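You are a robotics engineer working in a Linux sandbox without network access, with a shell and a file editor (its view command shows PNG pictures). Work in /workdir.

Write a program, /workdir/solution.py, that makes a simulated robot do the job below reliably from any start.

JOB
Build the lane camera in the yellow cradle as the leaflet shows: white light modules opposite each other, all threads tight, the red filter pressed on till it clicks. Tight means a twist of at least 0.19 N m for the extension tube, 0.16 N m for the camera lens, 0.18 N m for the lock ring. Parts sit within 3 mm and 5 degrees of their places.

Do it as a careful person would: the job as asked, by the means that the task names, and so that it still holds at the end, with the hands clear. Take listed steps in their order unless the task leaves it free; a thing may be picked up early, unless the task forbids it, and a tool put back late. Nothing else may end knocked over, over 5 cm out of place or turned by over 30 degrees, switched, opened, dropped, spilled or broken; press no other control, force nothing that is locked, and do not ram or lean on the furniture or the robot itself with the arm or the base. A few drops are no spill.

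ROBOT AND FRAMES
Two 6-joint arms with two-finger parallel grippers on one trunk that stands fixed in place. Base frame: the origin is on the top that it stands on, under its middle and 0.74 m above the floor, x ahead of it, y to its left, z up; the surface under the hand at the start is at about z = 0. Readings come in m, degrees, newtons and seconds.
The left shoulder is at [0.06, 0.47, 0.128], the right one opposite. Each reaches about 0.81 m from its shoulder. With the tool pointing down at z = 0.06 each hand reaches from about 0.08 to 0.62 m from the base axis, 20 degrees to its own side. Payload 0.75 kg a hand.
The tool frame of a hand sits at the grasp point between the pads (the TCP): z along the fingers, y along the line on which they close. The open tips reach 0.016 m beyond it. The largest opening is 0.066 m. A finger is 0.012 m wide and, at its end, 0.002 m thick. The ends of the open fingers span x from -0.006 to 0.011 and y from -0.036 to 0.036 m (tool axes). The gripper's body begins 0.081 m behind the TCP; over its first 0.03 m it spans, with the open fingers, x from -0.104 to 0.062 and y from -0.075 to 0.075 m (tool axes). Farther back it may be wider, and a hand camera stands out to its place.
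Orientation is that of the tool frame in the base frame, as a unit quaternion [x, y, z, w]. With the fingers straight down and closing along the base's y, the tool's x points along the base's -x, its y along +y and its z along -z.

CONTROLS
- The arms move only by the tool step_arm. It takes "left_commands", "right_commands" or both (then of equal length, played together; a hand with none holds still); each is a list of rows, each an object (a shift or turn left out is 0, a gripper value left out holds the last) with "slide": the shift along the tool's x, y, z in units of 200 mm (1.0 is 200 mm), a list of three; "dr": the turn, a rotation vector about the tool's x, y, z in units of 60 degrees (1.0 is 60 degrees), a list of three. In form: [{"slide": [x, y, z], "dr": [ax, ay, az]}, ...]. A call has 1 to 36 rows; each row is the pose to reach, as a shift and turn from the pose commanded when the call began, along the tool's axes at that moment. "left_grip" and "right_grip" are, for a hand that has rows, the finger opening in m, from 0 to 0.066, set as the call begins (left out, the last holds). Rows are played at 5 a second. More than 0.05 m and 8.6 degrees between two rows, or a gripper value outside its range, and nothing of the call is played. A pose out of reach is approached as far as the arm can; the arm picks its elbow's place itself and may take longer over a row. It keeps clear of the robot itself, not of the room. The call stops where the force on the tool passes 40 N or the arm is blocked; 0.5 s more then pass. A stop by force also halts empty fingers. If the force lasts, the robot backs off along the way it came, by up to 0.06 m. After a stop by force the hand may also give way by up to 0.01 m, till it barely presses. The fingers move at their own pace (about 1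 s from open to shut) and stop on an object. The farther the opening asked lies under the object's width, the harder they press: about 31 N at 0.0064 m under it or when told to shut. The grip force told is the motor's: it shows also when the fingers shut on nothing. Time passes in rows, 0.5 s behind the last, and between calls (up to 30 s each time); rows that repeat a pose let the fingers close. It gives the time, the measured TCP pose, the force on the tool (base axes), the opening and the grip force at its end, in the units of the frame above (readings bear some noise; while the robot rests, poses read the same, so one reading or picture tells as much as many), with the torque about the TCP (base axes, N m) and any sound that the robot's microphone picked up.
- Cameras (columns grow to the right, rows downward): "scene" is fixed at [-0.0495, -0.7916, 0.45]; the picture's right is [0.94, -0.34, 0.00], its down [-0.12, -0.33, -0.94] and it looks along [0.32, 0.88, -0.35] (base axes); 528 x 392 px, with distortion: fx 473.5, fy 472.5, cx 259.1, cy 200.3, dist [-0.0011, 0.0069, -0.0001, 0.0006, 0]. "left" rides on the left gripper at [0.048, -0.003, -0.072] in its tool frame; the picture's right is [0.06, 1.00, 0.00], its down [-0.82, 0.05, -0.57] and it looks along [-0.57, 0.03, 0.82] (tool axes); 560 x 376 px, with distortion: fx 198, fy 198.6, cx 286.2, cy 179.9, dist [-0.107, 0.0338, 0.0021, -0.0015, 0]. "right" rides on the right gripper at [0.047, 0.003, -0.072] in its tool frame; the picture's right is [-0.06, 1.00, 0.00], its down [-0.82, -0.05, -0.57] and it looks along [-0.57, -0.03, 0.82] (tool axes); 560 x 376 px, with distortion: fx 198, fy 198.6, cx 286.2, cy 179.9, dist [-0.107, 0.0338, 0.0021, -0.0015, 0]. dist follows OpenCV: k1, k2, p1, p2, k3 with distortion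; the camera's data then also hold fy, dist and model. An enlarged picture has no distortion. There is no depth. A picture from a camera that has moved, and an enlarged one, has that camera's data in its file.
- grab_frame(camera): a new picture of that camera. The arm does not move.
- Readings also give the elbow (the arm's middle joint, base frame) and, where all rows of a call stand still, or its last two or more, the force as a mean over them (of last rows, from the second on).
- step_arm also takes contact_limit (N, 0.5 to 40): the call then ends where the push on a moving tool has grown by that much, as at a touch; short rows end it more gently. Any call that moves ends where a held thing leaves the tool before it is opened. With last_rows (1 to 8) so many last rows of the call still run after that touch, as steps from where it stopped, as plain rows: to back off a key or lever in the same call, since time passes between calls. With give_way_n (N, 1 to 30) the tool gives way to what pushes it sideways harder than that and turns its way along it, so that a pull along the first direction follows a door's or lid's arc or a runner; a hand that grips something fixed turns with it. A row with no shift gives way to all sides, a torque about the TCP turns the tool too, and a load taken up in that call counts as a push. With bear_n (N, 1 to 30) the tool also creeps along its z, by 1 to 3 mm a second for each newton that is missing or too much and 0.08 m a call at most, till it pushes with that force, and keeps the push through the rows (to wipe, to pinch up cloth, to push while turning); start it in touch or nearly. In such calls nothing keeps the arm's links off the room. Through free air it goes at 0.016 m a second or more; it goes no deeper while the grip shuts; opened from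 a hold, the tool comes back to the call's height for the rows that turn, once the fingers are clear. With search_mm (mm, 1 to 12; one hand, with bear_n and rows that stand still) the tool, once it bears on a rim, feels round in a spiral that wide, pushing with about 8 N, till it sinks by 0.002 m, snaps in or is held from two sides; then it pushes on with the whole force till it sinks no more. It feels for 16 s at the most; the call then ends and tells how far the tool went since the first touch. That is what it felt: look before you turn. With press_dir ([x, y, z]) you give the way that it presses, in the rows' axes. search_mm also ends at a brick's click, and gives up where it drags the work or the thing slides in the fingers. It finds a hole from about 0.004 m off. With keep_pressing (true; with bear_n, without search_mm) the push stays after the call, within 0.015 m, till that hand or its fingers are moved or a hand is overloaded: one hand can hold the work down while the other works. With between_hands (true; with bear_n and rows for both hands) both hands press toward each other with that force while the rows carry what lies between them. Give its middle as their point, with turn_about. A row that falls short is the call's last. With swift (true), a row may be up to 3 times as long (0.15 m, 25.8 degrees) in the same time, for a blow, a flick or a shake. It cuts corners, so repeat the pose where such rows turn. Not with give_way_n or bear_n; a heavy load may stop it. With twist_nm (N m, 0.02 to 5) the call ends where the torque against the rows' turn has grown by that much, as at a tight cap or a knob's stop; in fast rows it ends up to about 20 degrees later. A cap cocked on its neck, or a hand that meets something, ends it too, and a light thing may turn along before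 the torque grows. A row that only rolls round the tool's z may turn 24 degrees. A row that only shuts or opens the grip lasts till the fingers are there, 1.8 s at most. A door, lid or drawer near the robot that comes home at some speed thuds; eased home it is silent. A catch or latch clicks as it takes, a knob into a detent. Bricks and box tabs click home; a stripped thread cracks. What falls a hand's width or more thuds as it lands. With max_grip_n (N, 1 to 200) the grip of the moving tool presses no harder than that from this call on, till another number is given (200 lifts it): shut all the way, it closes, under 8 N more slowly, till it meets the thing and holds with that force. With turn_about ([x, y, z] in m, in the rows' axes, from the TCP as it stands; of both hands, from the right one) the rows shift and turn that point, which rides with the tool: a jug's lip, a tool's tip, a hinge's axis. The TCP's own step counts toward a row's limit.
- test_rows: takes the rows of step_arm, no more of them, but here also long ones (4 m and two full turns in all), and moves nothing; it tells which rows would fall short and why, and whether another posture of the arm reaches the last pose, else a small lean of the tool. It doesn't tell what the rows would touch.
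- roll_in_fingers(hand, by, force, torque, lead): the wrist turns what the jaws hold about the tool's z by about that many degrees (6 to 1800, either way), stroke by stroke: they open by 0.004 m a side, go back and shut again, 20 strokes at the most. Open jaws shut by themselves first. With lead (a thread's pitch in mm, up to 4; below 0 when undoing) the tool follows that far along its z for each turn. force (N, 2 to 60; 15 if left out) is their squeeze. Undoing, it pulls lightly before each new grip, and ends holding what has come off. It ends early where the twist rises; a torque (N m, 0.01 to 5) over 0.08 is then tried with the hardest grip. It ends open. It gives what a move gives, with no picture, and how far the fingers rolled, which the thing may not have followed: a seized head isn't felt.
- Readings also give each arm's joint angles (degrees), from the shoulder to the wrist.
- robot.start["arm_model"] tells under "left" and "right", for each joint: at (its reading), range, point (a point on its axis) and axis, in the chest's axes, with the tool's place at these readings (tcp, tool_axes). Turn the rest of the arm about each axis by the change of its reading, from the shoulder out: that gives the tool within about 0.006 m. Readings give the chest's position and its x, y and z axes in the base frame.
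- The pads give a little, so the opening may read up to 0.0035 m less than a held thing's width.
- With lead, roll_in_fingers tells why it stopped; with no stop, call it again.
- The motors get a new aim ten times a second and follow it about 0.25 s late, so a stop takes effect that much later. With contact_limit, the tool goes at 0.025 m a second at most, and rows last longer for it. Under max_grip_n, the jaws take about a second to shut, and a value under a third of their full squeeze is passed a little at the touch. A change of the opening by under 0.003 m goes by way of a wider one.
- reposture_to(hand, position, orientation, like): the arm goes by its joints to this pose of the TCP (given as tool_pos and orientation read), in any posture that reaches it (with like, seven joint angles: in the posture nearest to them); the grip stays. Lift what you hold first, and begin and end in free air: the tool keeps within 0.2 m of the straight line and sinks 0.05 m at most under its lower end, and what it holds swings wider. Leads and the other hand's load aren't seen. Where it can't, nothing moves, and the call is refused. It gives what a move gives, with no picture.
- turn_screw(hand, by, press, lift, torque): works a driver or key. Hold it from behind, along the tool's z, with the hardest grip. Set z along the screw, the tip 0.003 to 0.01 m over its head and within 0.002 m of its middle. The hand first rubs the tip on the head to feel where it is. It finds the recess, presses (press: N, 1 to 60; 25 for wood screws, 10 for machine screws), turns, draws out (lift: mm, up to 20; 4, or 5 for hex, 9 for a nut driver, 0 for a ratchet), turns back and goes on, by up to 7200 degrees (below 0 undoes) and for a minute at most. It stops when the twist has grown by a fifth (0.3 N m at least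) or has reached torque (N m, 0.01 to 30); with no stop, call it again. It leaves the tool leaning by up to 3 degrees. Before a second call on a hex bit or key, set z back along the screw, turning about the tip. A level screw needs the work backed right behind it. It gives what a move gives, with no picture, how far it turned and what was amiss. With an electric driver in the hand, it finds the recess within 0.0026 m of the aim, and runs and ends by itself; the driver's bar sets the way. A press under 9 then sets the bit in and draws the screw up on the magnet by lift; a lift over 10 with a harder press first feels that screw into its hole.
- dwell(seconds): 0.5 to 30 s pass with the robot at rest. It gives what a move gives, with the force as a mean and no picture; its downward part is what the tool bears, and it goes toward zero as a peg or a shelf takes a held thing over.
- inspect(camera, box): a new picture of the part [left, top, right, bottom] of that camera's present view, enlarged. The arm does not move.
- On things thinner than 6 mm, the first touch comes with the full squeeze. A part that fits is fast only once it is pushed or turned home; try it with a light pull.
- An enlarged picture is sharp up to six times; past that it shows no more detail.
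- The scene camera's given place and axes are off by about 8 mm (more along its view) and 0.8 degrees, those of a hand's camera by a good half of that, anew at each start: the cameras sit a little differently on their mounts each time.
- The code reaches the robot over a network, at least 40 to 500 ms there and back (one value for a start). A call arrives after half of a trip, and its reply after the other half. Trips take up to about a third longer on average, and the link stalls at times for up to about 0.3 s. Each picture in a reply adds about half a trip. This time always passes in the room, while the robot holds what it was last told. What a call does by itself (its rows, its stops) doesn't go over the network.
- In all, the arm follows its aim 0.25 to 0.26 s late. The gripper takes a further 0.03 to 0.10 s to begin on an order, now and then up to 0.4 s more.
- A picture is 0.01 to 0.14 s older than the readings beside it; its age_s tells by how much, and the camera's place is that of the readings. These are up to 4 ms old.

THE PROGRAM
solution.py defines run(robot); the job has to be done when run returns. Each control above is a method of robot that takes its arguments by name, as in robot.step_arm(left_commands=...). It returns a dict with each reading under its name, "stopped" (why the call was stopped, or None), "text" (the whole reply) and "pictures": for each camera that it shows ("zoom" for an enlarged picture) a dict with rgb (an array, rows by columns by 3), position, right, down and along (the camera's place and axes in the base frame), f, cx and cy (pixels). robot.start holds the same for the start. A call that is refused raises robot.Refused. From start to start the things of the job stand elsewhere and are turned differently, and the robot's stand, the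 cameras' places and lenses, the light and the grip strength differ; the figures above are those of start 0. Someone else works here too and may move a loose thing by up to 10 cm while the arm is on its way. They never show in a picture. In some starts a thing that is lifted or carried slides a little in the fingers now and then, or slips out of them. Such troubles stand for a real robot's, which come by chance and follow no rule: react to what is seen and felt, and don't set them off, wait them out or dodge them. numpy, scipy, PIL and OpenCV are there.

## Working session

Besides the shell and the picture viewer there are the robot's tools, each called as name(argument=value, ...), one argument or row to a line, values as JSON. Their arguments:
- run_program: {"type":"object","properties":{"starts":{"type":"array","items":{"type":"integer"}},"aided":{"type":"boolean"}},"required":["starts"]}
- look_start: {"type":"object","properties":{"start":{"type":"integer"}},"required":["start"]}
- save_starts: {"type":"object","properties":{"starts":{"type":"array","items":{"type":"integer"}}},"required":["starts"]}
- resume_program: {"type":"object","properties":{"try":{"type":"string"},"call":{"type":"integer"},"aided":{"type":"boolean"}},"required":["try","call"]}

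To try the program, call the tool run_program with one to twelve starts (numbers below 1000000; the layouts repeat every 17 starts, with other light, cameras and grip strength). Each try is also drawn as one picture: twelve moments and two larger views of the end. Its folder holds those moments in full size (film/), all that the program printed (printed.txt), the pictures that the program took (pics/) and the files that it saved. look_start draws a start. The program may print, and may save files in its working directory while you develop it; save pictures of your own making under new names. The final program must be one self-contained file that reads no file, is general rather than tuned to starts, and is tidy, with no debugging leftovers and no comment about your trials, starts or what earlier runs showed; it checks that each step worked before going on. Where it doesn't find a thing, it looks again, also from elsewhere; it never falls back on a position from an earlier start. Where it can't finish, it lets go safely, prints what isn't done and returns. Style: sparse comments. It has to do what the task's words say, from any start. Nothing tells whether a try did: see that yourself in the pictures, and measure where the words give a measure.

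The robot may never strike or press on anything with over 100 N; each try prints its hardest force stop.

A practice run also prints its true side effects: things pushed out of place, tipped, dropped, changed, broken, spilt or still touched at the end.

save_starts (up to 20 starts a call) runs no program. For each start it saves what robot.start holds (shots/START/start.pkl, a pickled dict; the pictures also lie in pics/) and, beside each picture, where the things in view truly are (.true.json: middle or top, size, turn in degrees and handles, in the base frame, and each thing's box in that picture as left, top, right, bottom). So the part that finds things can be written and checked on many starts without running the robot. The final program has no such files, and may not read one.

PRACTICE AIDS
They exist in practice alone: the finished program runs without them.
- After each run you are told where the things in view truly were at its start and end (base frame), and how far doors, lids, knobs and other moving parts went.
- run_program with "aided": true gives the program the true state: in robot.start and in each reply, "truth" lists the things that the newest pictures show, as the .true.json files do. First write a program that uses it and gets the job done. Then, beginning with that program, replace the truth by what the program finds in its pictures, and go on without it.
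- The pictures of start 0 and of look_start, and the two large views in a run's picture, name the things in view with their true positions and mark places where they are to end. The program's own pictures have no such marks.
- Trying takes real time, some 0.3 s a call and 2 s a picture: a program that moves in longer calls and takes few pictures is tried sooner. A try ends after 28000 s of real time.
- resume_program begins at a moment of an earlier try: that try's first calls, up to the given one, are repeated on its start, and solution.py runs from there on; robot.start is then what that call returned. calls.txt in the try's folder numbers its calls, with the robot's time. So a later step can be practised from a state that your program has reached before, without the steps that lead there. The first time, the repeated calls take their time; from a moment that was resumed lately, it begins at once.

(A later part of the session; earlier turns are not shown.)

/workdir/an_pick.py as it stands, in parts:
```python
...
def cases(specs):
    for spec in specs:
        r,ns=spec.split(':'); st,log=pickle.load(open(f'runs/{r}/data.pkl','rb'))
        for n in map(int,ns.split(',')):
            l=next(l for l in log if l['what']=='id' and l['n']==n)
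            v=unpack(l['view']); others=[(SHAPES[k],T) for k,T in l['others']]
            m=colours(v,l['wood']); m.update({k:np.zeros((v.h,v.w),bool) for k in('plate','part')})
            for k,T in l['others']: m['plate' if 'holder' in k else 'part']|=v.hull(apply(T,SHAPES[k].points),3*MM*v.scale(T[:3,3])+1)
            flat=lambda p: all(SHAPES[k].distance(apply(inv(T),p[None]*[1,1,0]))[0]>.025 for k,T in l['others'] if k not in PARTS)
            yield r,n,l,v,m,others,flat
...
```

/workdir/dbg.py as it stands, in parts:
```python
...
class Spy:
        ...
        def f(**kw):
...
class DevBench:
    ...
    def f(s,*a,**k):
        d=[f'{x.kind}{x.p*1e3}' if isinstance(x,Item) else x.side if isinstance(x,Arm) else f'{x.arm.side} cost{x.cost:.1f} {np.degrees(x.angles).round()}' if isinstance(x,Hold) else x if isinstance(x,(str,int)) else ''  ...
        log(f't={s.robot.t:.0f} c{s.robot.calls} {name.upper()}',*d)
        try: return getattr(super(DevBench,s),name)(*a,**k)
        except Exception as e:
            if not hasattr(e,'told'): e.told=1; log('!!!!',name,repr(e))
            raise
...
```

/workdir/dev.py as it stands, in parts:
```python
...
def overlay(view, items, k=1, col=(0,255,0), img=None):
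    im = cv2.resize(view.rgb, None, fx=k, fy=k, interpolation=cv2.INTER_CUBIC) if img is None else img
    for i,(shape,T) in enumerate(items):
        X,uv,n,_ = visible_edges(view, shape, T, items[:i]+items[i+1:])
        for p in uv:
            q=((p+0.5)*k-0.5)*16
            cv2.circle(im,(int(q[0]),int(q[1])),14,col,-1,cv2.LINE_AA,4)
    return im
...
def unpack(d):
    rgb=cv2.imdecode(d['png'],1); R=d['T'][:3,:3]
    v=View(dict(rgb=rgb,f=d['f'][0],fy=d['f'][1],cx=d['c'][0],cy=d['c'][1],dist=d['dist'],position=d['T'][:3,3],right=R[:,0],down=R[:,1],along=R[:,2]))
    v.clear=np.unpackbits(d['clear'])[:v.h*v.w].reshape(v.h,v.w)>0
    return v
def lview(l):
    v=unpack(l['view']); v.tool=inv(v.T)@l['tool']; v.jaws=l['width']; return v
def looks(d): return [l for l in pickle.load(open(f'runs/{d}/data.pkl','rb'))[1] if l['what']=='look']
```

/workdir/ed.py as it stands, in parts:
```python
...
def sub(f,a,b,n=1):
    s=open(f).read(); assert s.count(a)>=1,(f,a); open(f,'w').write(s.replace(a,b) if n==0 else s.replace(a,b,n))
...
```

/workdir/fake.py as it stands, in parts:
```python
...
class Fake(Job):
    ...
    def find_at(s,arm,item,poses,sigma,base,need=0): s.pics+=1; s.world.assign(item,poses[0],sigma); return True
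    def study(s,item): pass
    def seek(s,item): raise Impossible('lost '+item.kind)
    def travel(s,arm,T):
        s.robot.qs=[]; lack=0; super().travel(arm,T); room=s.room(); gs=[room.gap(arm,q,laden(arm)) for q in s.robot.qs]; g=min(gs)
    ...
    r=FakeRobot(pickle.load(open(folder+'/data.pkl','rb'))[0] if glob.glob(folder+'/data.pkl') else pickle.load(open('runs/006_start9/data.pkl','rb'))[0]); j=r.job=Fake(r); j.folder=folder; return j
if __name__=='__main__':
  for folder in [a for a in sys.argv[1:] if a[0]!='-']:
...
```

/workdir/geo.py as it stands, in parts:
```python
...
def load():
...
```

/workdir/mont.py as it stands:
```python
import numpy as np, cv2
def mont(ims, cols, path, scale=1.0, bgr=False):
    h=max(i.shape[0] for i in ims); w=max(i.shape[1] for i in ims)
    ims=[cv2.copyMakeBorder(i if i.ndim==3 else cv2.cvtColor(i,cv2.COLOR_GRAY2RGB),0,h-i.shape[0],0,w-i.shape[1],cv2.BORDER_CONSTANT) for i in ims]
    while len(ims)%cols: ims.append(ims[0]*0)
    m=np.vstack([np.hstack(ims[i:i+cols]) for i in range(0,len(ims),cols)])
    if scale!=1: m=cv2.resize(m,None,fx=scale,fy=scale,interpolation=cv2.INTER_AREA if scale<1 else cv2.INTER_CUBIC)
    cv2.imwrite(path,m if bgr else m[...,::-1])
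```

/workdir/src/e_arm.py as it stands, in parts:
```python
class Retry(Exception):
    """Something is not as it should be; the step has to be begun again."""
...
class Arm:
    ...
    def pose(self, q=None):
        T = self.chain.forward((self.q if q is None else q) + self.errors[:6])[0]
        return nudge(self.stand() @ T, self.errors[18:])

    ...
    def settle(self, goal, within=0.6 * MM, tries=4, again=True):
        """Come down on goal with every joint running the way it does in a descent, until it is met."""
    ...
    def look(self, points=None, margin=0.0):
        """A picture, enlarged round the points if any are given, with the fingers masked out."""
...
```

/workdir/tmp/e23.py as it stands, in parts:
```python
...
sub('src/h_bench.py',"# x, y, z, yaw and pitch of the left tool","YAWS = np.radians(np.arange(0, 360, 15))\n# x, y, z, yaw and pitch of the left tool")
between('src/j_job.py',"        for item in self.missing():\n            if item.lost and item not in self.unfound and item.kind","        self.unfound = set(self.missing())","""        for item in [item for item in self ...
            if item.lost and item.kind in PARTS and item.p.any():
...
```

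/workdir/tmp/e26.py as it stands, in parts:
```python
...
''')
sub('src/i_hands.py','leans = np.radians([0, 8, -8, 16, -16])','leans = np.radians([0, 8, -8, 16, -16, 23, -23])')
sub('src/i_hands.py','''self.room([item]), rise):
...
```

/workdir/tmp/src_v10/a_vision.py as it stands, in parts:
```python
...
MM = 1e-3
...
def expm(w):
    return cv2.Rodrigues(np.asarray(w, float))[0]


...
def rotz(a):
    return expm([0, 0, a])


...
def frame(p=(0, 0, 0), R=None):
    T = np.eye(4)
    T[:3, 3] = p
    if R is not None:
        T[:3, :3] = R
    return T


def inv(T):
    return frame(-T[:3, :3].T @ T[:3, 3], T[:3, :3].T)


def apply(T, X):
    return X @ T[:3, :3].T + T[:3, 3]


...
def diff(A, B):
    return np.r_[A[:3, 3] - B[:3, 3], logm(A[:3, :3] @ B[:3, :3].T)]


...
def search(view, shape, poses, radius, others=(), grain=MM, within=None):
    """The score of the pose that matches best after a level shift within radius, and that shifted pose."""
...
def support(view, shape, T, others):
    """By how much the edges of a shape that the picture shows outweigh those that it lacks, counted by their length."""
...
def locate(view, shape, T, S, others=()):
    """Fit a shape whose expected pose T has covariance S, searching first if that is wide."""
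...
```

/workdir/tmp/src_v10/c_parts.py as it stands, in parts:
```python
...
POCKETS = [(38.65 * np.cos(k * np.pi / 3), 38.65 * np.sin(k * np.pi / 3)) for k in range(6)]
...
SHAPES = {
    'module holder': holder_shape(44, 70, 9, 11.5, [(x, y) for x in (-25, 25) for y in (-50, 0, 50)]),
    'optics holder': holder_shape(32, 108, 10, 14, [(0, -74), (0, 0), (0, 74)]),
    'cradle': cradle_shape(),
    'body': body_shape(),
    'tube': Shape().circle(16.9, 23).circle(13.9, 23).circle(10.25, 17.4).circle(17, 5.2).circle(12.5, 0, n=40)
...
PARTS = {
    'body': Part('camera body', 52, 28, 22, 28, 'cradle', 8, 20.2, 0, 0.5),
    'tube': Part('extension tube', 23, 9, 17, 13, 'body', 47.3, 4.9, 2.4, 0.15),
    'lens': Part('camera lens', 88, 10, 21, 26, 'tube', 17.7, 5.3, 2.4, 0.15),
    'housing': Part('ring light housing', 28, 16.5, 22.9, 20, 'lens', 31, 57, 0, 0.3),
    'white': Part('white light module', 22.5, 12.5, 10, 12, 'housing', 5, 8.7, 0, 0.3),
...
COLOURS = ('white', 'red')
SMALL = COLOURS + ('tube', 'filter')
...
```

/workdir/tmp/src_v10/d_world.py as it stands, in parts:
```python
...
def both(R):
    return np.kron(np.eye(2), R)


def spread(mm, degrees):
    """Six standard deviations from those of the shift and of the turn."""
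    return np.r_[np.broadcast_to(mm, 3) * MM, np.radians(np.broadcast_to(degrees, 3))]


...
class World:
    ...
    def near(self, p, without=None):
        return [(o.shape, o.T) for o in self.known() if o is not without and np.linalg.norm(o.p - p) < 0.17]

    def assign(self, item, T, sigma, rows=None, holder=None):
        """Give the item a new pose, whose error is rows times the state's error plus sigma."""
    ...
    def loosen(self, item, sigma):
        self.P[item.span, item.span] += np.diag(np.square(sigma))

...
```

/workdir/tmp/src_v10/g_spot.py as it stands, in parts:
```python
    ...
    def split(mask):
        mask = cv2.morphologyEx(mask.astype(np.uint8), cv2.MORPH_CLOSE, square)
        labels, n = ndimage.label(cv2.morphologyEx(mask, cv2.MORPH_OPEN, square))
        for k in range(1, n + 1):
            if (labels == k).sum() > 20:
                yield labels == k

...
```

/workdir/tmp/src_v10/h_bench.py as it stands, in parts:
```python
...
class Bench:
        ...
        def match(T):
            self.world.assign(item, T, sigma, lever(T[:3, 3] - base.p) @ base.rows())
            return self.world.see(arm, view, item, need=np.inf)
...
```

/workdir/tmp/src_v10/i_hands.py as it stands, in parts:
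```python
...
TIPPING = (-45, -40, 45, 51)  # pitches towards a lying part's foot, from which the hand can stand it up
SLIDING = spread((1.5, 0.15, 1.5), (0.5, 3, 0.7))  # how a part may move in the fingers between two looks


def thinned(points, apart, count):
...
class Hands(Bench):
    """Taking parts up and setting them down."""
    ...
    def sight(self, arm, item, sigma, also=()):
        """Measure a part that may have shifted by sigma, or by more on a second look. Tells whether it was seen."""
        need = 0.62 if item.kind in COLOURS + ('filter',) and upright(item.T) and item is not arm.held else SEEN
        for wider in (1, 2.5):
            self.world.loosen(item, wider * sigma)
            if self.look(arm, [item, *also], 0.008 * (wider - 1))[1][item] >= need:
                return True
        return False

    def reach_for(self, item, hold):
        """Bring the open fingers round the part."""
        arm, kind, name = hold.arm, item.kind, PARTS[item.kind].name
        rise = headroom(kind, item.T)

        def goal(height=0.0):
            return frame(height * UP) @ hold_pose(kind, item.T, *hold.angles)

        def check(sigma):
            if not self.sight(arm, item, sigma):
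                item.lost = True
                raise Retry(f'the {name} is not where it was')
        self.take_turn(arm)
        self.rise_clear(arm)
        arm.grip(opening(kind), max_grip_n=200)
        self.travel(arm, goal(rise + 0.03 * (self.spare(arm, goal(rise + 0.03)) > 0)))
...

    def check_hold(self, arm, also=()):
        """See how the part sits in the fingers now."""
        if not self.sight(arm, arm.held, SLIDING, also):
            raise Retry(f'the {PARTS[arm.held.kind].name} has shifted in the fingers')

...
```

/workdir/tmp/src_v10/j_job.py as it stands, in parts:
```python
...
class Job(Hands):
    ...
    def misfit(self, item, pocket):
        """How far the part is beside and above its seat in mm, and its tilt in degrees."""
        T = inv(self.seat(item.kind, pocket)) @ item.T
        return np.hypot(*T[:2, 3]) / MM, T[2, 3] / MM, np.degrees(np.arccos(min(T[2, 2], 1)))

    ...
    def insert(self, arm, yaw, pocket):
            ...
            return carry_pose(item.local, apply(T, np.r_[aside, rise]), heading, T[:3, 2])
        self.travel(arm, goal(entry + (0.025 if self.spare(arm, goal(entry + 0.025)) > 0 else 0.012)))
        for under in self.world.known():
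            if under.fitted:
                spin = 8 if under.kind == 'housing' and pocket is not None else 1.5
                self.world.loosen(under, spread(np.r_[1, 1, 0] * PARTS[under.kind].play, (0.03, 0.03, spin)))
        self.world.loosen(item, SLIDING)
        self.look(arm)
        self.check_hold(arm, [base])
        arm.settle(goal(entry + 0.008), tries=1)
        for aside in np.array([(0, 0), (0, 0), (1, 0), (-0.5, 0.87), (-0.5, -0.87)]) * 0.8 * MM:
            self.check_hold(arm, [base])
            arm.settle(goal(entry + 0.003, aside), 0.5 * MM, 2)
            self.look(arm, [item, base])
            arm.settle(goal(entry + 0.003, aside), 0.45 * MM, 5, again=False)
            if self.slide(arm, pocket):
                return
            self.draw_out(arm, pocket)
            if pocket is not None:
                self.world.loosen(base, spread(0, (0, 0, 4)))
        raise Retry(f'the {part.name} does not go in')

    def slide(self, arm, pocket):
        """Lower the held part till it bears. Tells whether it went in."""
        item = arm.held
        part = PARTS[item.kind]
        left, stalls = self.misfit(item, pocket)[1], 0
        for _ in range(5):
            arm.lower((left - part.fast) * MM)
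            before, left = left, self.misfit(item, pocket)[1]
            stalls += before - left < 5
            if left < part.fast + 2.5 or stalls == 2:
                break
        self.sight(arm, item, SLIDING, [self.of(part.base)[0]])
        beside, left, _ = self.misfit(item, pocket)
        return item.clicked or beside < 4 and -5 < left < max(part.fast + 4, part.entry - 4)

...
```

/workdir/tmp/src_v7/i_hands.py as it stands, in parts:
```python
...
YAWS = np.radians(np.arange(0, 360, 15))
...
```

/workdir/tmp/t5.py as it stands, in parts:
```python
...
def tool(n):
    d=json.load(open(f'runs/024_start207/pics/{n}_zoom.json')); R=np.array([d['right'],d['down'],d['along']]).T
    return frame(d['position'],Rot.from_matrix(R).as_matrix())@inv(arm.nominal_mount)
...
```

```bash
cd /workdir && cat dev.py; cat > an12.py <<'E'
exec(open('dev.py').read())
import time
def swung(view,shape,T,tool,others):
    pivot=apply(tool,np.array([.003,0,.012])); out=[]
    S=both(tool[:3,:3])@np.diag(spread((2,0.3,2),(0.5,6,0.7))**2)@both(tool[:3,:3]).T
    for a in np.radians([0,-20,20,-40,40,-60,60]):
        P=frame(pivot,expm(a*tool[:3,1]))@frame(-pivot)@T
        F,_,met=locate(view,shape,P,S,others)
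        out.append((support(view,shape,F,others),met,np.degrees(diff(F,T)[3:]@tool[:3,1])))
    return np.array(out)
rows=[]
for r in sys.argv[1:]:
    st,log=pickle.load(open(f'{r}/data.pkl','rb'))
    for l in log:
        if l['what']!='look' or not l['items'] or not l['items'][0][3]: continue
        _,k,T,_,m=l['items'][0]
        v=unpack(l['view'])
        if v.f[0]<250 and k in SMALL and 0: continue
        others=[(SHAPES[o[1]],o[2]) for o in l['items'][1:] if np.linalg.norm(o[2][:3,3]-T[:3,3])<.17]
        t=time.time(); o=swung(v,SHAPES[k],T,l['tool'],others); t=time.time()-t
        s0=support(v,SHAPES[k],T,others)
        far=o[np.abs(o[:,2])>12]; b=far[far[:,0].argmax()] if len(far) else [0,0,0]
        print(r[5:],l['n'],k.replace(' ','_'),f'{m:.2f} {s0:.1f} {o[0,0]:.1f} {o[0,1]:.2f} | {b[0]:.1f} {b[1]:.2f} {b[2]:.0f} | {t:.2f} {v.f[0]:.0f}',flush=True)
E
export OMP_NUM_THREADS=1 OPENBLAS_NUM_THREADS=1; time python3 an12.py runs/025_start229 > tmp/sw229.txt; tail -14 tmp/sw229.txt; wc -l tmp/sw229.txt
```

```text
import pickle, glob, json, sys
for f in sorted(glob.glob('/workdir/src/[a-z]_*.py')):
    exec(compile(open(f).read(), f, 'exec'))
from mont import mont
np.set_printoptions(precision=2, suppress=True, linewidth=200)
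def overlay(view, items, k=1, col=(0,255,0), img=None):
    im = cv2.resize(view.rgb, None, fx=k, fy=k, interpolation=cv2.INTER_CUBIC) if img is None else img
    for i,(shape,T) in enumerate(items):
        X,uv,n,_ = visible_edges(view, shape, T, items[:i]+items[i+1:])
        for p in uv:
            q=((p+0.5)*k-0.5)*16
            cv2.circle(im,(int(q[0]),int(q[1])),14,col,-1,cv2.LINE_AA,4)
    return im
NAMES={'camera body':'body','extension tube':'tube','camera lens':'lens','ring light housing':'housing','red light module':'red','white light module':'white','window cover':'cover','lock ring':'ring','red filter':'filter'}
def truth_items(things):
    out={}
    for t in things:
        if t['name'] in NAMES and t['tilt']<3:
            out[(NAMES[t['name']],round(t['centre'][0],2),round(t['centre'][1],2))]=frame([*t['centre'][:2],t['foot_top_z'][0]],rotz(np.radians(t['yaw'])))
    return out
SC=np.array([1e3,1e3,1e3,57.3,57.3,57.3])

def unpack(d):
    rgb=cv2.imdecode(d['png'],1); R=d['T'][:3,:3]
    v=View(dict(rgb=rgb,f=d['f'][0],fy=d['f'][1],cx=d['c'][0],cy=d['c'][1],dist=d['dist'],position=d['T'][:3,3],right=R[:,0],down=R[:,1],along=R[:,2]))
    v.clear=np.unpackbits(d['clear'])[:v.h*v.w].reshape(v.h,v.w)>0
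    return v
def lview(l):
    v=unpack(l['view']); v.tool=inv(v.T)@l['tool']; v.jaws=l['width']; return v
def looks(d): return [l for l in pickle.load(open(f'runs/{d}/data.pkl','rb'))[1] if l['what']=='look']
025_start229 137 red 0.93 27.3 31.4 0.93 | 14.0 0.61 -36 | 0.39 243
025_start229 138 red 0.91 27.8 29.8 0.91 | 12.3 0.57 -36 | 0.41 198
025_start229 139 red 0.89 25.0 22.9 0.89 | 13.0 0.58 -36 | 0.42 198
025_start229 140 red 0.92 17.5 19.0 0.92 | 1.7 0.78 79 | 0.42 198
025_start229 145 red 0.93 25.1 29.0 0.93 | -2.3 0.41 65 | 0.51 934
025_start229 147 red 0.93 25.6 29.0 0.93 | -2.0 0.42 65 | 0.27 934
025_start229 152 red 0.97 32.0 40.9 0.97 | 0.7 0.64 -23 | 0.27 945
025_start229 154 red 0.96 32.0 38.2 0.96 | 3.6 0.64 -66 | 0.45 468
025_start229 155 red 0.95 31.6 36.7 0.95 | 8.4 0.58 -37 | 0.46 436
025_start229 156 red 0.94 30.1 36.0 0.94 | 9.3 0.73 -59 | 0.42 429
025_start229 157 red 0.94 25.2 29.4 0.94 | 8.7 0.72 -59 | 0.39 429
025_start229 158 red 0.95 31.9 37.1 0.95 | 7.2 0.52 -38 | 0.39 443
025_start229 159 red 0.43 -3.6 24.7 0.85 | 30.8 0.93 -22 | 0.39 429
025_start229 160 red 0.78 12.5 14.7 0.79 | 25.8 0.89 -42 | 0.39 430
61 tmp/sw229.txt
real	0m36.479s
user	0m35.971s
sys	0m0.240s
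```

```bash
cd /workdir && sed -i 's/v=unpack(l\[.view.\])$/v=lview(l)/' an12.py && export OMP_NUM_THREADS=1 OPENBLAS_NUM_THREADS=1; (timeout 560 python3 an12.py runs/025_start2{29,12,13,14,15,16,18,19,20,21,24,30} > tmp/swA.txt & timeout 560 python3 an12.py runs/023_start* > tmp/swB.txt; wait); cat tmp/swA.txt tmp/swB.txt | wc -l; cat tmp/swA.txt tmp/swB.txt | awk '{m=($5>$6?$5:$6); if ($9>m-4) print}' | head -70
```

```text
1187
025_start229 96 white 0.67 4.3 7.0 0.68 | 3.4 0.70 -68 | 0.38 198
025_start229 159 red 0.43 -3.6 24.7 0.85 | 30.8 0.93 -22 | 0.47 429
025_start229 160 red 0.78 12.5 14.7 0.79 | 25.8 0.89 -42 | 0.42 430
025_start214 131 white 0.61 4.0 4.2 0.61 | 2.5 0.84 75 | 0.39 198
023_start120 73 filter 0.43 -31.1 -12.6 0.45 | -10.0 0.22 60 | 0.24 801
023_start120 74 filter 0.45 -15.9 -13.4 0.46 | -13.2 0.40 -19 | 0.23 512
023_start120 203 white 0.83 6.5 7.2 0.82 | 4.5 0.65 36 | 0.32 970
023_start122 60 red 0.78 6.0 6.8 0.79 | 3.3 0.60 35 | 0.23 965
023_start123 144 filter 0.86 25.4 32.0 0.88 | 28.5 0.84 18 | 0.33 750
023_start123 146 filter 0.89 23.8 34.3 0.92 | 34.3 0.92 13 | 0.38 750
023_start123 167 filter 0.84 24.8 29.6 0.85 | 28.3 0.86 20 | 0.33 742
023_start123 169 filter 0.88 23.2 32.6 0.88 | 30.7 0.83 17 | 0.40 752
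023_start124 141 red 0.84 6.8 7.0 0.82 | 3.5 0.63 34 | 0.23 971
023_start124 214 white 0.77 9.3 10.5 0.77 | 7.3 0.77 13 | 0.36 956
023_start125 80 white 0.78 7.3 7.1 0.79 | 4.7 0.68 35 | 0.36 960
023_start125 136 white 0.77 10.1 8.3 0.81 | 8.3 0.81 12 | 0.37 910
023_start127 98 white 0.81 7.5 8.2 0.82 | 4.7 0.66 33 | 0.39 971
023_start127 134 red 0.86 8.3 7.8 0.87 | 6.6 0.75 15 | 0.26 966
023_start127 143 red 0.84 6.3 7.2 0.85 | 7.8 0.76 -17 | 0.32 971
023_start129 79 white 0.81 8.5 8.5 0.83 | 5.5 0.67 34 | 0.31 963
023_start129 145 lens 0.85 -34.6 -4.4 0.59 | -6.2 0.64 -24 | 2.10 245
023_start129 166 white 0.93 9.2 9.7 0.93 | 6.5 0.90 16 | 0.24 940
023_start130 140 red 0.97 8.4 1.4 0.80 | 6.8 0.85 15 | 0.21 969
023_start130 149 red 0.82 7.8 7.5 0.84 | 5.3 0.66 35 | 0.24 959
023_start133 47 red 0.85 7.7 7.8 0.84 | 4.2 0.65 39 | 0.32 969
023_start133 49 red 0.86 8.9 8.7 0.86 | 5.2 0.66 36 | 0.31 970
023_start133 82 lens 0.66 -17.8 -0.7 0.60 | 0.0 0.00 -20 | 1.64 198
023_start133 83 lens 0.67 -19.7 0.8 0.61 | 0.0 0.00 -20 | 1.65 198
023_start133 241 white 0.82 7.4 7.5 0.81 | 5.0 0.67 40 | 0.36 901
023_start133 243 white 0.80 6.6 6.5 0.81 | 4.3 0.63 36 | 0.45 920
023_start133 263 white 0.80 7.2 7.3 0.80 | 4.1 0.64 37 | 0.40 960
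023_start135 48 red 0.97 12.3 9.9 0.99 | 9.7 0.98 18 | 0.28 971
023_start135 57 red 0.85 8.5 8.1 0.84 | 6.0 0.71 39 | 0.34 970
023_start135 113 tube 0.12 -23.5 -22.4 0.12 | -21.1 0.13 23 | 0.55 791
023_start135 114 tube 0.15 -22.6 -21.3 0.15 | -18.8 0.14 20 | 0.52 493
```

```bash
cd /workdir && cp -r src tmp/src_v11 && cat > tmp/e28.py <<'E'
exec(open('ed.py').read())
sub('i_hands.py','''        for wider in (1, 2.5):
            self.world.loosen(item, wider * sigma)
            if self.look(arm, [item, *also], 0.008 * (wider - 1))[1][item] >= need:
                return True
        return False
''','''        for wider in (1, 2.5):
            self.world.loosen(item, wider * sigma)
            view, met = self.look(arm, [item, *also], 0.008 * (wider - 1))
            if item is arm.held and item.kind in SMALL and self.follow_swing(arm, view) or met[item] >= need:
                return True
        return False

    def follow_swing(self, arm, view):
        """If the held part has swung far round between the pads, take its new pose. Tells whether it has."""
        item, tool = arm.held, arm.pose()
        pads, others = tool @ frame([0.003, 0, 0.012]), self.world.near(item.p, item)
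        S = both(tool[:3, :3]) @ np.diag(np.square(2 * SLIDING)) @ both(tool[:3, :3]).T
        starts = [pads @ frame(R=expm([0, a, 0])) @ inv(pads) @ item.T for a in np.radians([-60, -40, -20, 20, 40, 60])]
        found = [locate(view, item.shape, T, S, others)[0] for T in starts]
        best = max(found, key=lambda T: support(view, item.shape, T, others))
        now, before = (support(view, item.shape, T, others) for T in (best, item.T))
        swung = now > max(before, 0) + 8 and best[:3, 2] @ item.T[:3, 2] < STRAIGHT
        if swung:
            self.world.assign(item, inv(tool) @ best, 2 * SLIDING, holder=arm)
        return swung
''')
sub('i_hands.py','''  # how a part may move in the fingers between two looks
''','''  # how a part may move in the fingers between two looks
STRAIGHT = np.cos(np.radians(15))
''')
sub('i_hands.py','''        if not self.sight(arm, arm.held, SLIDING, also):
            raise Retry''','''        axis = arm.held.local[:3, 2]
        if not self.sight(arm, arm.held, SLIDING, also) or axis @ arm.held.local[:3, 2] < STRAIGHT:
            raise Retry''')
sub('j_job.py','''            self.look(arm, [item, base])
            arm.settle(goal(entry + 0.003, aside), 0.45 * MM, 5, again=False)
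''','''            self.check_hold(arm, [base], 0.3 * SLIDING)
            arm.settle(goal(entry + 0.003, aside), 0.45 * MM, 5, again=False)
''')
sub('i_hands.py','''    def check_hold(self, arm, also=()):''','''    def check_hold(self, arm, also=(), sigma=SLIDING):''')
sub('i_hands.py','''self.sight(arm, arm.held, SLIDING, also) or''','''self.sight(arm, arm.held, sigma, also) or''')
sub('j_job.py','''        beside, left, _ = self.misfit(item, pocket)
        return item.clicked or''','''        beside, left, tilt = self.misfit(item, pocket)
        if tilt > 15:
            raise Retry(f'the {part.name} has swung round in the fingers')
        return item.clicked or''')
E
cat ed.py; python3 tmp/e28.py; grep -n "arm.held" src/*.py | wc -l
cat runs/02[2-5]*/log.txt | grep -A1 "^    settle" | grep -B1 -A0 "xxxx" | head -1
# how well do held parts match in the final look before sliding?
python3 - <<'E'
import re,glob,collections,numpy as np
d=collections.defaultdict(list)
for f in glob.glob('/workdir/runs/02[2-5]*/log.txt'):
    L=open(f).read().split('\n'); ins=False
    for i,l in enumerate(L):
        if ' INSERT ' in l: ins=True
        elif l.startswith('t='): ins=False
        if ins and l.startswith('  look') and L[i+1].startswith('    settle') and L[i+2].startswith('    misfit'):
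            m=re.match(r'  look \d+ . (\w+) ([\d.]+)',l); d[m[1]].append(float(m[2]))
for k,v in d.items(): print(k,len(v),np.sort(v)[:6],np.median(v))
E
```

```text
import os; os.chdir('/workdir')
def sub(f,a,b,n=1):
    s=open(f).read(); assert s.count(a)>=1,(f,a); open(f,'w').write(s.replace(a,b) if n==0 else s.replace(a,b,n))
def between(f,a,b,new):
    s=open(f).read(); i=s.index(a); j=s.index(b,i) if b else len(s); open(f,'w').write(s[:i]+new+s[j:])
18
body 12 [0.7  0.73 0.73 0.74 0.75 0.75] 0.755
tube 12 [0.83 0.83 0.86 0.86 0.86 0.86] 0.865
lens 12 [0.78 0.78 0.79 0.81 0.81 0.83] 0.83
housing 12 [0.76 0.77 0.78 0.78 0.81 0.81] 0.81
white 25 [0.65 0.66 0.74 0.76 0.81 0.83] 0.89
red 52 [0.43 0.69 0.74 0.76 0.8  0.81] 0.91
cover 11 [0.76 0.77 0.77 0.77 0.77 0.78] 0.78
ring 11 [0.72 0.73 0.74 0.77 0.77 0.77] 0.77
filter 11 [0.79 0.82 0.83 0.83 0.83 0.83] 0.83Traceback (most recent call last):
  File "/workdir/tmp/e28.py", line 2, in <module>
    sub('i_hands.py','''        for wider in (1, 2.5):
    ~~~^^^^^^^^^^^^^^^^^^^^^^^^^^^^^^^^^^^^^^^^^^^^^^^
                self.world.loosen(item, wider * sigma)
                ^^^^^^^^^^^^^^^^^^^^^^^^^^^^^^^^^^^^^^
    ...<22 lines>...
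            return swung
            ^^^^^^^^^^^^
    ''')
    ^^^^
  File "<string>", line 3, in sub
FileNotFoundError: [Errno 2] No such file or directory: 'i_hands.py'
```

```bash
cd /workdir && cat > tmp/e28.py <<'E'
exec(open('ed.py').read())
sub('src/i_hands.py','''            if self.look(arm, [item, *also], 0.008 * (wider - 1))[1][item] >= need:
                return True
        return False
''','''            view, met = self.look(arm, [item, *also], 0.008 * (wider - 1))
            if item is arm.held and item.kind in SMALL:
                self.check_swing(arm, view)
            if met[item] >= need:
                return True
        return False

    def check_swing(self, arm, view):
        """See whether the held part has swung far round between the pads, and if so, note how it hangs now."""
        item, tool = arm.held, arm.pose()
        pads, others = tool @ frame([0.003, 0, 0.012]), self.world.near(item.p, item)
        S = both(tool[:3, :3]) @ np.diag(np.square(2 * SLIDING)) @ both(tool[:3, :3]).T
        starts = [pads @ frame(R=expm([0, a, 0])) @ inv(pads) @ item.T for a in np.radians([-60, -40, -20, 20, 40, 60])]
        best = max((locate(view, item.shape, T, S, others)[0] for T in starts), key=lambda T: support(view, item.shape, T, others))
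        now, before = (support(view, item.shape, T, others) for T in (best, item.T))
        if now > max(before, 0) + 8 and best[:3, 2] @ item.T[:3, 2] < np.cos(np.radians(15)):
            self.world.assign(item, inv(tool) @ best, 2 * SLIDING, holder=arm)
            raise Retry(f'the {PARTS[item.kind].name} has swung round in the fingers')
''')
sub('src/j_job.py','''            self.look(arm, [item, base])
            arm.settle(goal(entry + 0.003, aside), 0.45 * MM, 5, again=False)
''','''            self.check_hold(arm, [base])
            arm.settle(goal(entry + 0.003, aside), 0.45 * MM, 5, again=False)
''')
sub('fake.py','''    def study(s,item): pass
''','''    def study(s,item): pass
    def check_swing(s,*a): pass
''')
E
python3 tmp/e28.py; cat > an12.py <<'E'
exec(open('dev.py').read())
import time,types
def test(v,k,T,tool,others):
    res={}
    item=types.SimpleNamespace(T=T,p=T[:3,3],shape=SHAPES[k],kind=k); arm=types.SimpleNamespace(held=item,pose=lambda:tool)
    s=types.SimpleNamespace(world=types.SimpleNamespace(near=lambda *a:others,assign=lambda i,L,*a,**k:res.update(L=L)))
    try: Hands.check_swing(s,arm,v)
    except Retry: return tool@res['L']
ims=[]
for r in sys.argv[2:]:
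    st,log=pickle.load(open(f'{r}/data.pkl','rb')); n=0
    for l in log:
        if l['what']!='look' or not l['items'] or not l['items'][0][3] or l['items'][0][1] not in SMALL or 'tool' not in l: continue
        _,k,T,_,m=l['items'][0]
        v=lview(l); n+=1
        others=[(SHAPES[o[1]],o[2]) for o in l['items'][1:] if np.linalg.norm(o[2][:3,3]-T[:3,3])<.17]
        F=test(v,k,T,l['tool'],others)
        if F is not None:
            print(r[5:],l['n'],k,f'{m:.2f}',np.degrees(diff(F,T)[3:]@l['tool'][:3,1]),np.degrees(np.arccos(F[2,2])),flush=True)
            im=overlay(v,[(SHAPES[k],F)]); cv2.putText(im,f"{r[5:]} {l['n']}",(5,25),0,.7,(255,255,0),2); cv2.imwrite(f'tmp/sw_{r[5:]}_{l["n"]}.png',im[...,::-1])
    print(r,n,flush=True)
E
rm -f tmp/sw_*.png; export OMP_NUM_THREADS=1 OPENBLAS_NUM_THREADS=1; (timeout 560 python3 an12.py a runs/025_start2{29,12,13,14,15,16,18,19,20,21,24,30} runs/020_start* > tmp/swA.txt 2>&1 & timeout 560 python3 an12.py b runs/023_start* runs/022_start* > tmp/swB.txt 2>&1; wait); cat tmp/swA.txt tmp/swB.txt | grep -v "^runs"; cat tmp/swA.txt tmp/swB.txt | grep "^runs" | awk '{s+=$2;n++} END{print n,s}'
```

```text
025_start229 159 red 0.43 -22.136313535666915 21.68326230193962
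025_start229 160 red 0.78 -30.768838085612536 35.210544422172966
025_start215 52 tube 0.90 -34.58941120972097 34.720032928140384
Traceback (most recent call last):
  File "/workdir/an12.py", line 11, in <module>
    st,log=pickle.load(open(f'{r}/data.pkl','rb')); n=0
                       ~~~~^^^^^^^^^^^^^^^^^^^^^^
FileNotFoundError: [Errno 2] No such file or directory: 'runs/020_start18/data.pkl'
023_start123 146 filter 0.89 15.195314804325143 17.568367576389893
36 1362
```

```bash
cd /workdir && git -C /workdir status 2>/dev/null | head -1; grep -n "check_swing" src/*.py fake.py; ls tmp/sw_*.png; python3 - <<'E'
import cv2,glob
from mont import mont
mont([cv2.imread(f) for f in sorted(glob.glob('tmp/sw_*.png'))],2,'tmp/a.png',1,bgr=True)
E
grep -E "^025_start215 5[0-4] |^023_start123 14[4-6] " tmp/sw*.txt | head
```

```text
src/i_hands.py:63:                self.check_swing(arm, view)
src/i_hands.py:68:    def check_swing(self, arm, view):
fake.py:49:    def check_swing(s,*a): pass
tmp/sw_023_start123_146.png
tmp/sw_025_start215_52.png
tmp/sw_025_start229_159.png
tmp/sw_025_start229_160.png
tmp/swA.txt:025_start215 52 tube 0.90 -34.58941120972097 34.720032928140384
tmp/swB.txt:023_start123 146 filter 0.89 15.195314804325143 17.568367576389893
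```

View /workdir/tmp/a.png

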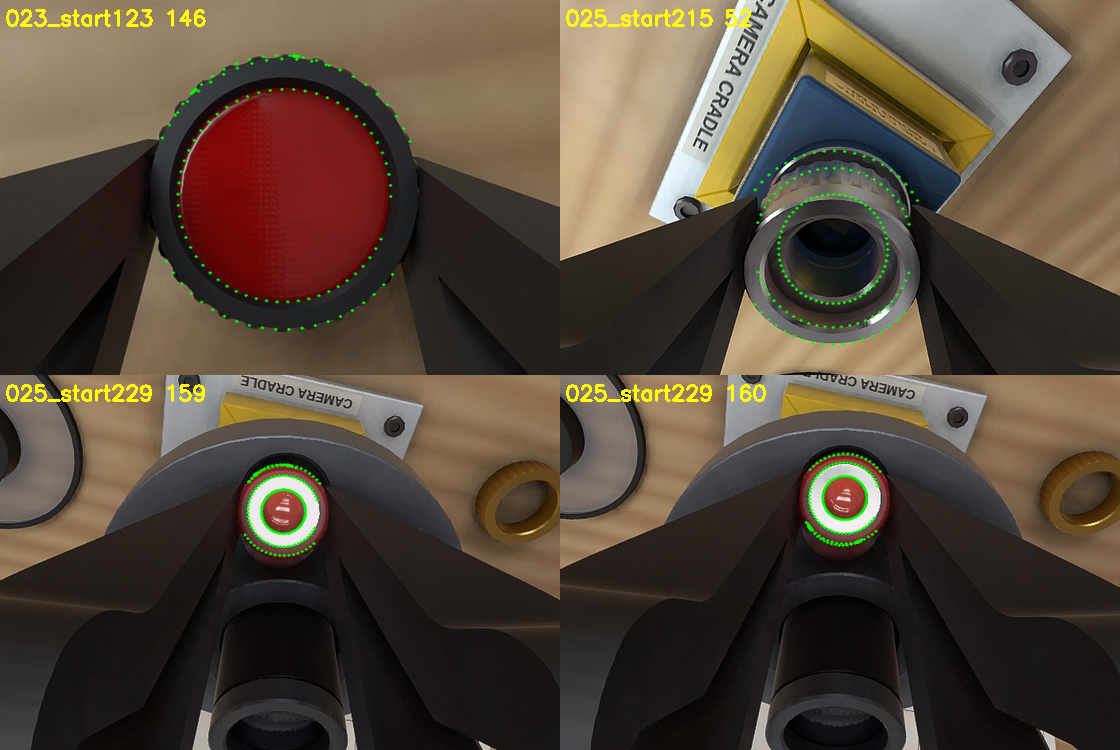

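```bash
cd /workdir && python3 - <<'E'
exec(open('ed.py').read())
sub('src/i_hands.py','if item is arm.held and item.kind in SMALL:','if item is arm.held and item.kind in COLOURS:')
sub('src/i_hands.py','"""See whether the held part has swung','"""See whether the held module has swung')
E
cat exp_drop.py; cat > an13.py <<'E'
exec(open('dev.py').read())
import time
shape=SHAPES['red']
def tumbled(view,p,others):
    S=np.diag(spread(4,12)**2)
    poses=[frame(p,rotz(a)@expm([0,tilt,0]))@frame(-shape.middle) for tilt in np.radians([30,60,90]) for a in YAWS]
    rough=sorted((search(view,shape,[T],0.022,others) for T in poses),key=lambda f:-f[0])[:10]
    fits=[locate(view,shape,T,S,others) for _,T in rough]
    T,_,met=max(fits,key=lambda f:support(view,shape,f[0],others))
    return T,met,support(view,shape,T,others)
if __name__=='__main__':
  ims=[]
  for spec in sys.argv[1:]:
    r,ns=spec.split(':'); L=looks(r)
    for n in map(int,ns.split(',')):
        l=next(l for l in L if l['n']==n); v=lview(l)
        its=l['items'][1:] if l['items'][0][1] in COLOURS else l['items']
        H=next(o[2] for o in its if o[1]=='housing'); others=[(SHAPES[o[1]],o[2]) for o in its if np.linalg.norm(o[2][:3,3]-H[:3,3])<.17]
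        p=min((apply(H,np.array([x,y,22])*MM) for x,y in POCKETS),key=lambda p:np.linalg.norm((p-l['tool'][:3,3])[:2]))
        t=time.time(); T,met,sup=tumbled(v,p,others)
        print(r,n,f'{met:.2f} {sup:.1f} tilt {np.degrees(np.arccos(T[2,2])):.0f}',(apply(T,shape.middle)-p)*1e3,f'{time.time()-t:.1f}s')
        im=overlay(v,[(shape,T)]); cv2.putText(im,f"{n} {met:.2f} {sup:.0f}",(5,25),0,.7,(255,255,0),2); ims.append(im)
  mont(ims,3,'tmp/a.png',.8)
E
export OMP_NUM_THREADS=1 OPENBLAS_NUM_THREADS=1; python3 an13.py 025_start229:161,162,163,153,164,166; python3 - <<'E'
import pickle
l=[l for l in pickle.load(open('/workdir/runs/025_start229/data.pkl','rb'))[1] if l['what']=='look' and l['n']==162][0]
for t in l['truth']:
    if 'hous' in t['name'] or t.get('tilt',0)>20: print(t)
E
```

```text
class Dev(DevBench,Job):
    def grab(s,item):
        for _ in range(6):
            if item.lost:
                s.unfound.clear(); raise Retry('not to be seen')
            holds=s.holds(item.kind,item.T,s.room([item]),[0]) if upright(item.T) else []
            if holds:
                s.pick(item,holds[0]); return holds[0].arm
            s.relocate(item,s.arms)
        raise Retry('still out of reach')
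    def regain(s,kind,item):
        arm=s.grab(item); log('   TRUTH held',s.true(item)); s.put_aside(arm)
    def drop(s,kind,item,rng):
        arm=s.grab(item)
        z={'body':8,'tube':55,'lens':73,'housing':104,'white':109,'red':109,'cover':132,'ring':147,'filter':156}[kind]+PARTS[kind].entry+25
        goal=carry_pose(item.local,s.of('cradle')[0].p+z*MM*UP,bearing(-arm.pose()[:3,0]))
        q=arm.posture(goal,0)
        if q is None: q=raised(arm,arm.q,z*MM+.02)
        s.rise_clear(arm,[arm.width])
        path=arm.spaced(route(arm,q,s.room(),min(z*MM+.02,.17)),.03); s.parked.discard(arm)
        k=int(rng.integers(2,max(3,int(len(path)*.75))))
        arm.follow(path[:k]); log('DROP',kind,item.p*1e3,k,len(path))
        arm.held=None; local=item.T
        arm.play((path[k:]+[path[-1]]*2)[:2],grip=arm.width+.008)
        item.local,item.holder,item.lost=item.T,None,True
        arm.grip(0.0,4)
        if not getattr(s,'fake',0): s.robot.dwell(seconds=1)
    def build(s):
        s.explore()
        rng=np.random.default_rng(int(abs(s.robot.start['left_tool_pos'][0])*1e4)+int(abs(s.robot.start['right_tool_pos'][1])*1e4))
        others=list(rng.permutation(['tube','filter','ring','lens','body','tube','filter','cover','filter']))
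        kinds=['red',others[0],'white',others[1],'red',others[2],'white',others[3]]
        used=[]
        for kind in kinds:
            if s.robot.t>1000: break
            items=[i for i in s.of(kind) if not i.lost and i not in used]
            if not items: continue
            item=min(items,key=lambda i:s.flat('red',i.p,i)+rng.random()); used.append(item); t=s.robot.t
            try:
                s.persist(s.drop,kind,item,rng)
                s.persist(s.regain,kind,item); print('OK',kind,round(s.robot.t-t)); log('RESULT OK',kind)
            except (Impossible,Retry) as e:
                print('FAILED',kind,e); log('RESULT FAILED',kind,e)
                if item.lost: s.world.items.remove(item); item.local=frame([9,9,0]); s.world.items.append(item); item.lost=False
    def persist(s,action,*args):
        if action.__name__=='regain': 
            n=[0]
            def a(*x):
                n[0]+=1
                if n[0]>4 or (n[0]>2 and args[1].lost): raise Impossible('stop')
                return action(*x)
            return super().persist(a,*args)
        return super().persist(action,*args)
HARD=1700
TIME_LIMIT=1300
Job=Dev
_run=run
def run(robot):
    try: _run(robot)
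    finally: pickle.dump((robot.start,LOG),open('data.pkl','wb')); print('cpu',round(time.process_time()))
025_start229 161 0.95 43.2 tilt 63 [-1.47 -0.8  -2.28] 0.9s
025_start229 162 0.97 45.0 tilt 63 [-1.57 -0.82 -1.82] 1.0s
025_start229 163 0.96 44.1 tilt 63 [-1.59 -0.82 -1.74] 0.9s
025_start229 153 0.92 9.9 tilt 15 [-0.36  0.58  5.87] 0.4s
025_start229 164 0.67 14.5 tilt 67 [-1.39 -1.38 -3.36] 0.7s
025_start229 166 0.75 19.5 tilt 11 [11.5  33.11 -4.21] 0.7s
{'name': 'ring light housing', 'centre': [0.31, 0.081, 0.118], 'size': [0.108, 0.108, 0.028], 'yaw': 70.0, 'tilt': 0, 'foot_top_z': [0.104, 0.132]}
{'name': 'red light module', 'centre': [0.27, 0.073, 0.125], 'size': [0.02, 0.02, 0.022], 'yaw': -90.0, 'tilt': 64, 'foot_top_z': [0.107, 0.142]}
```

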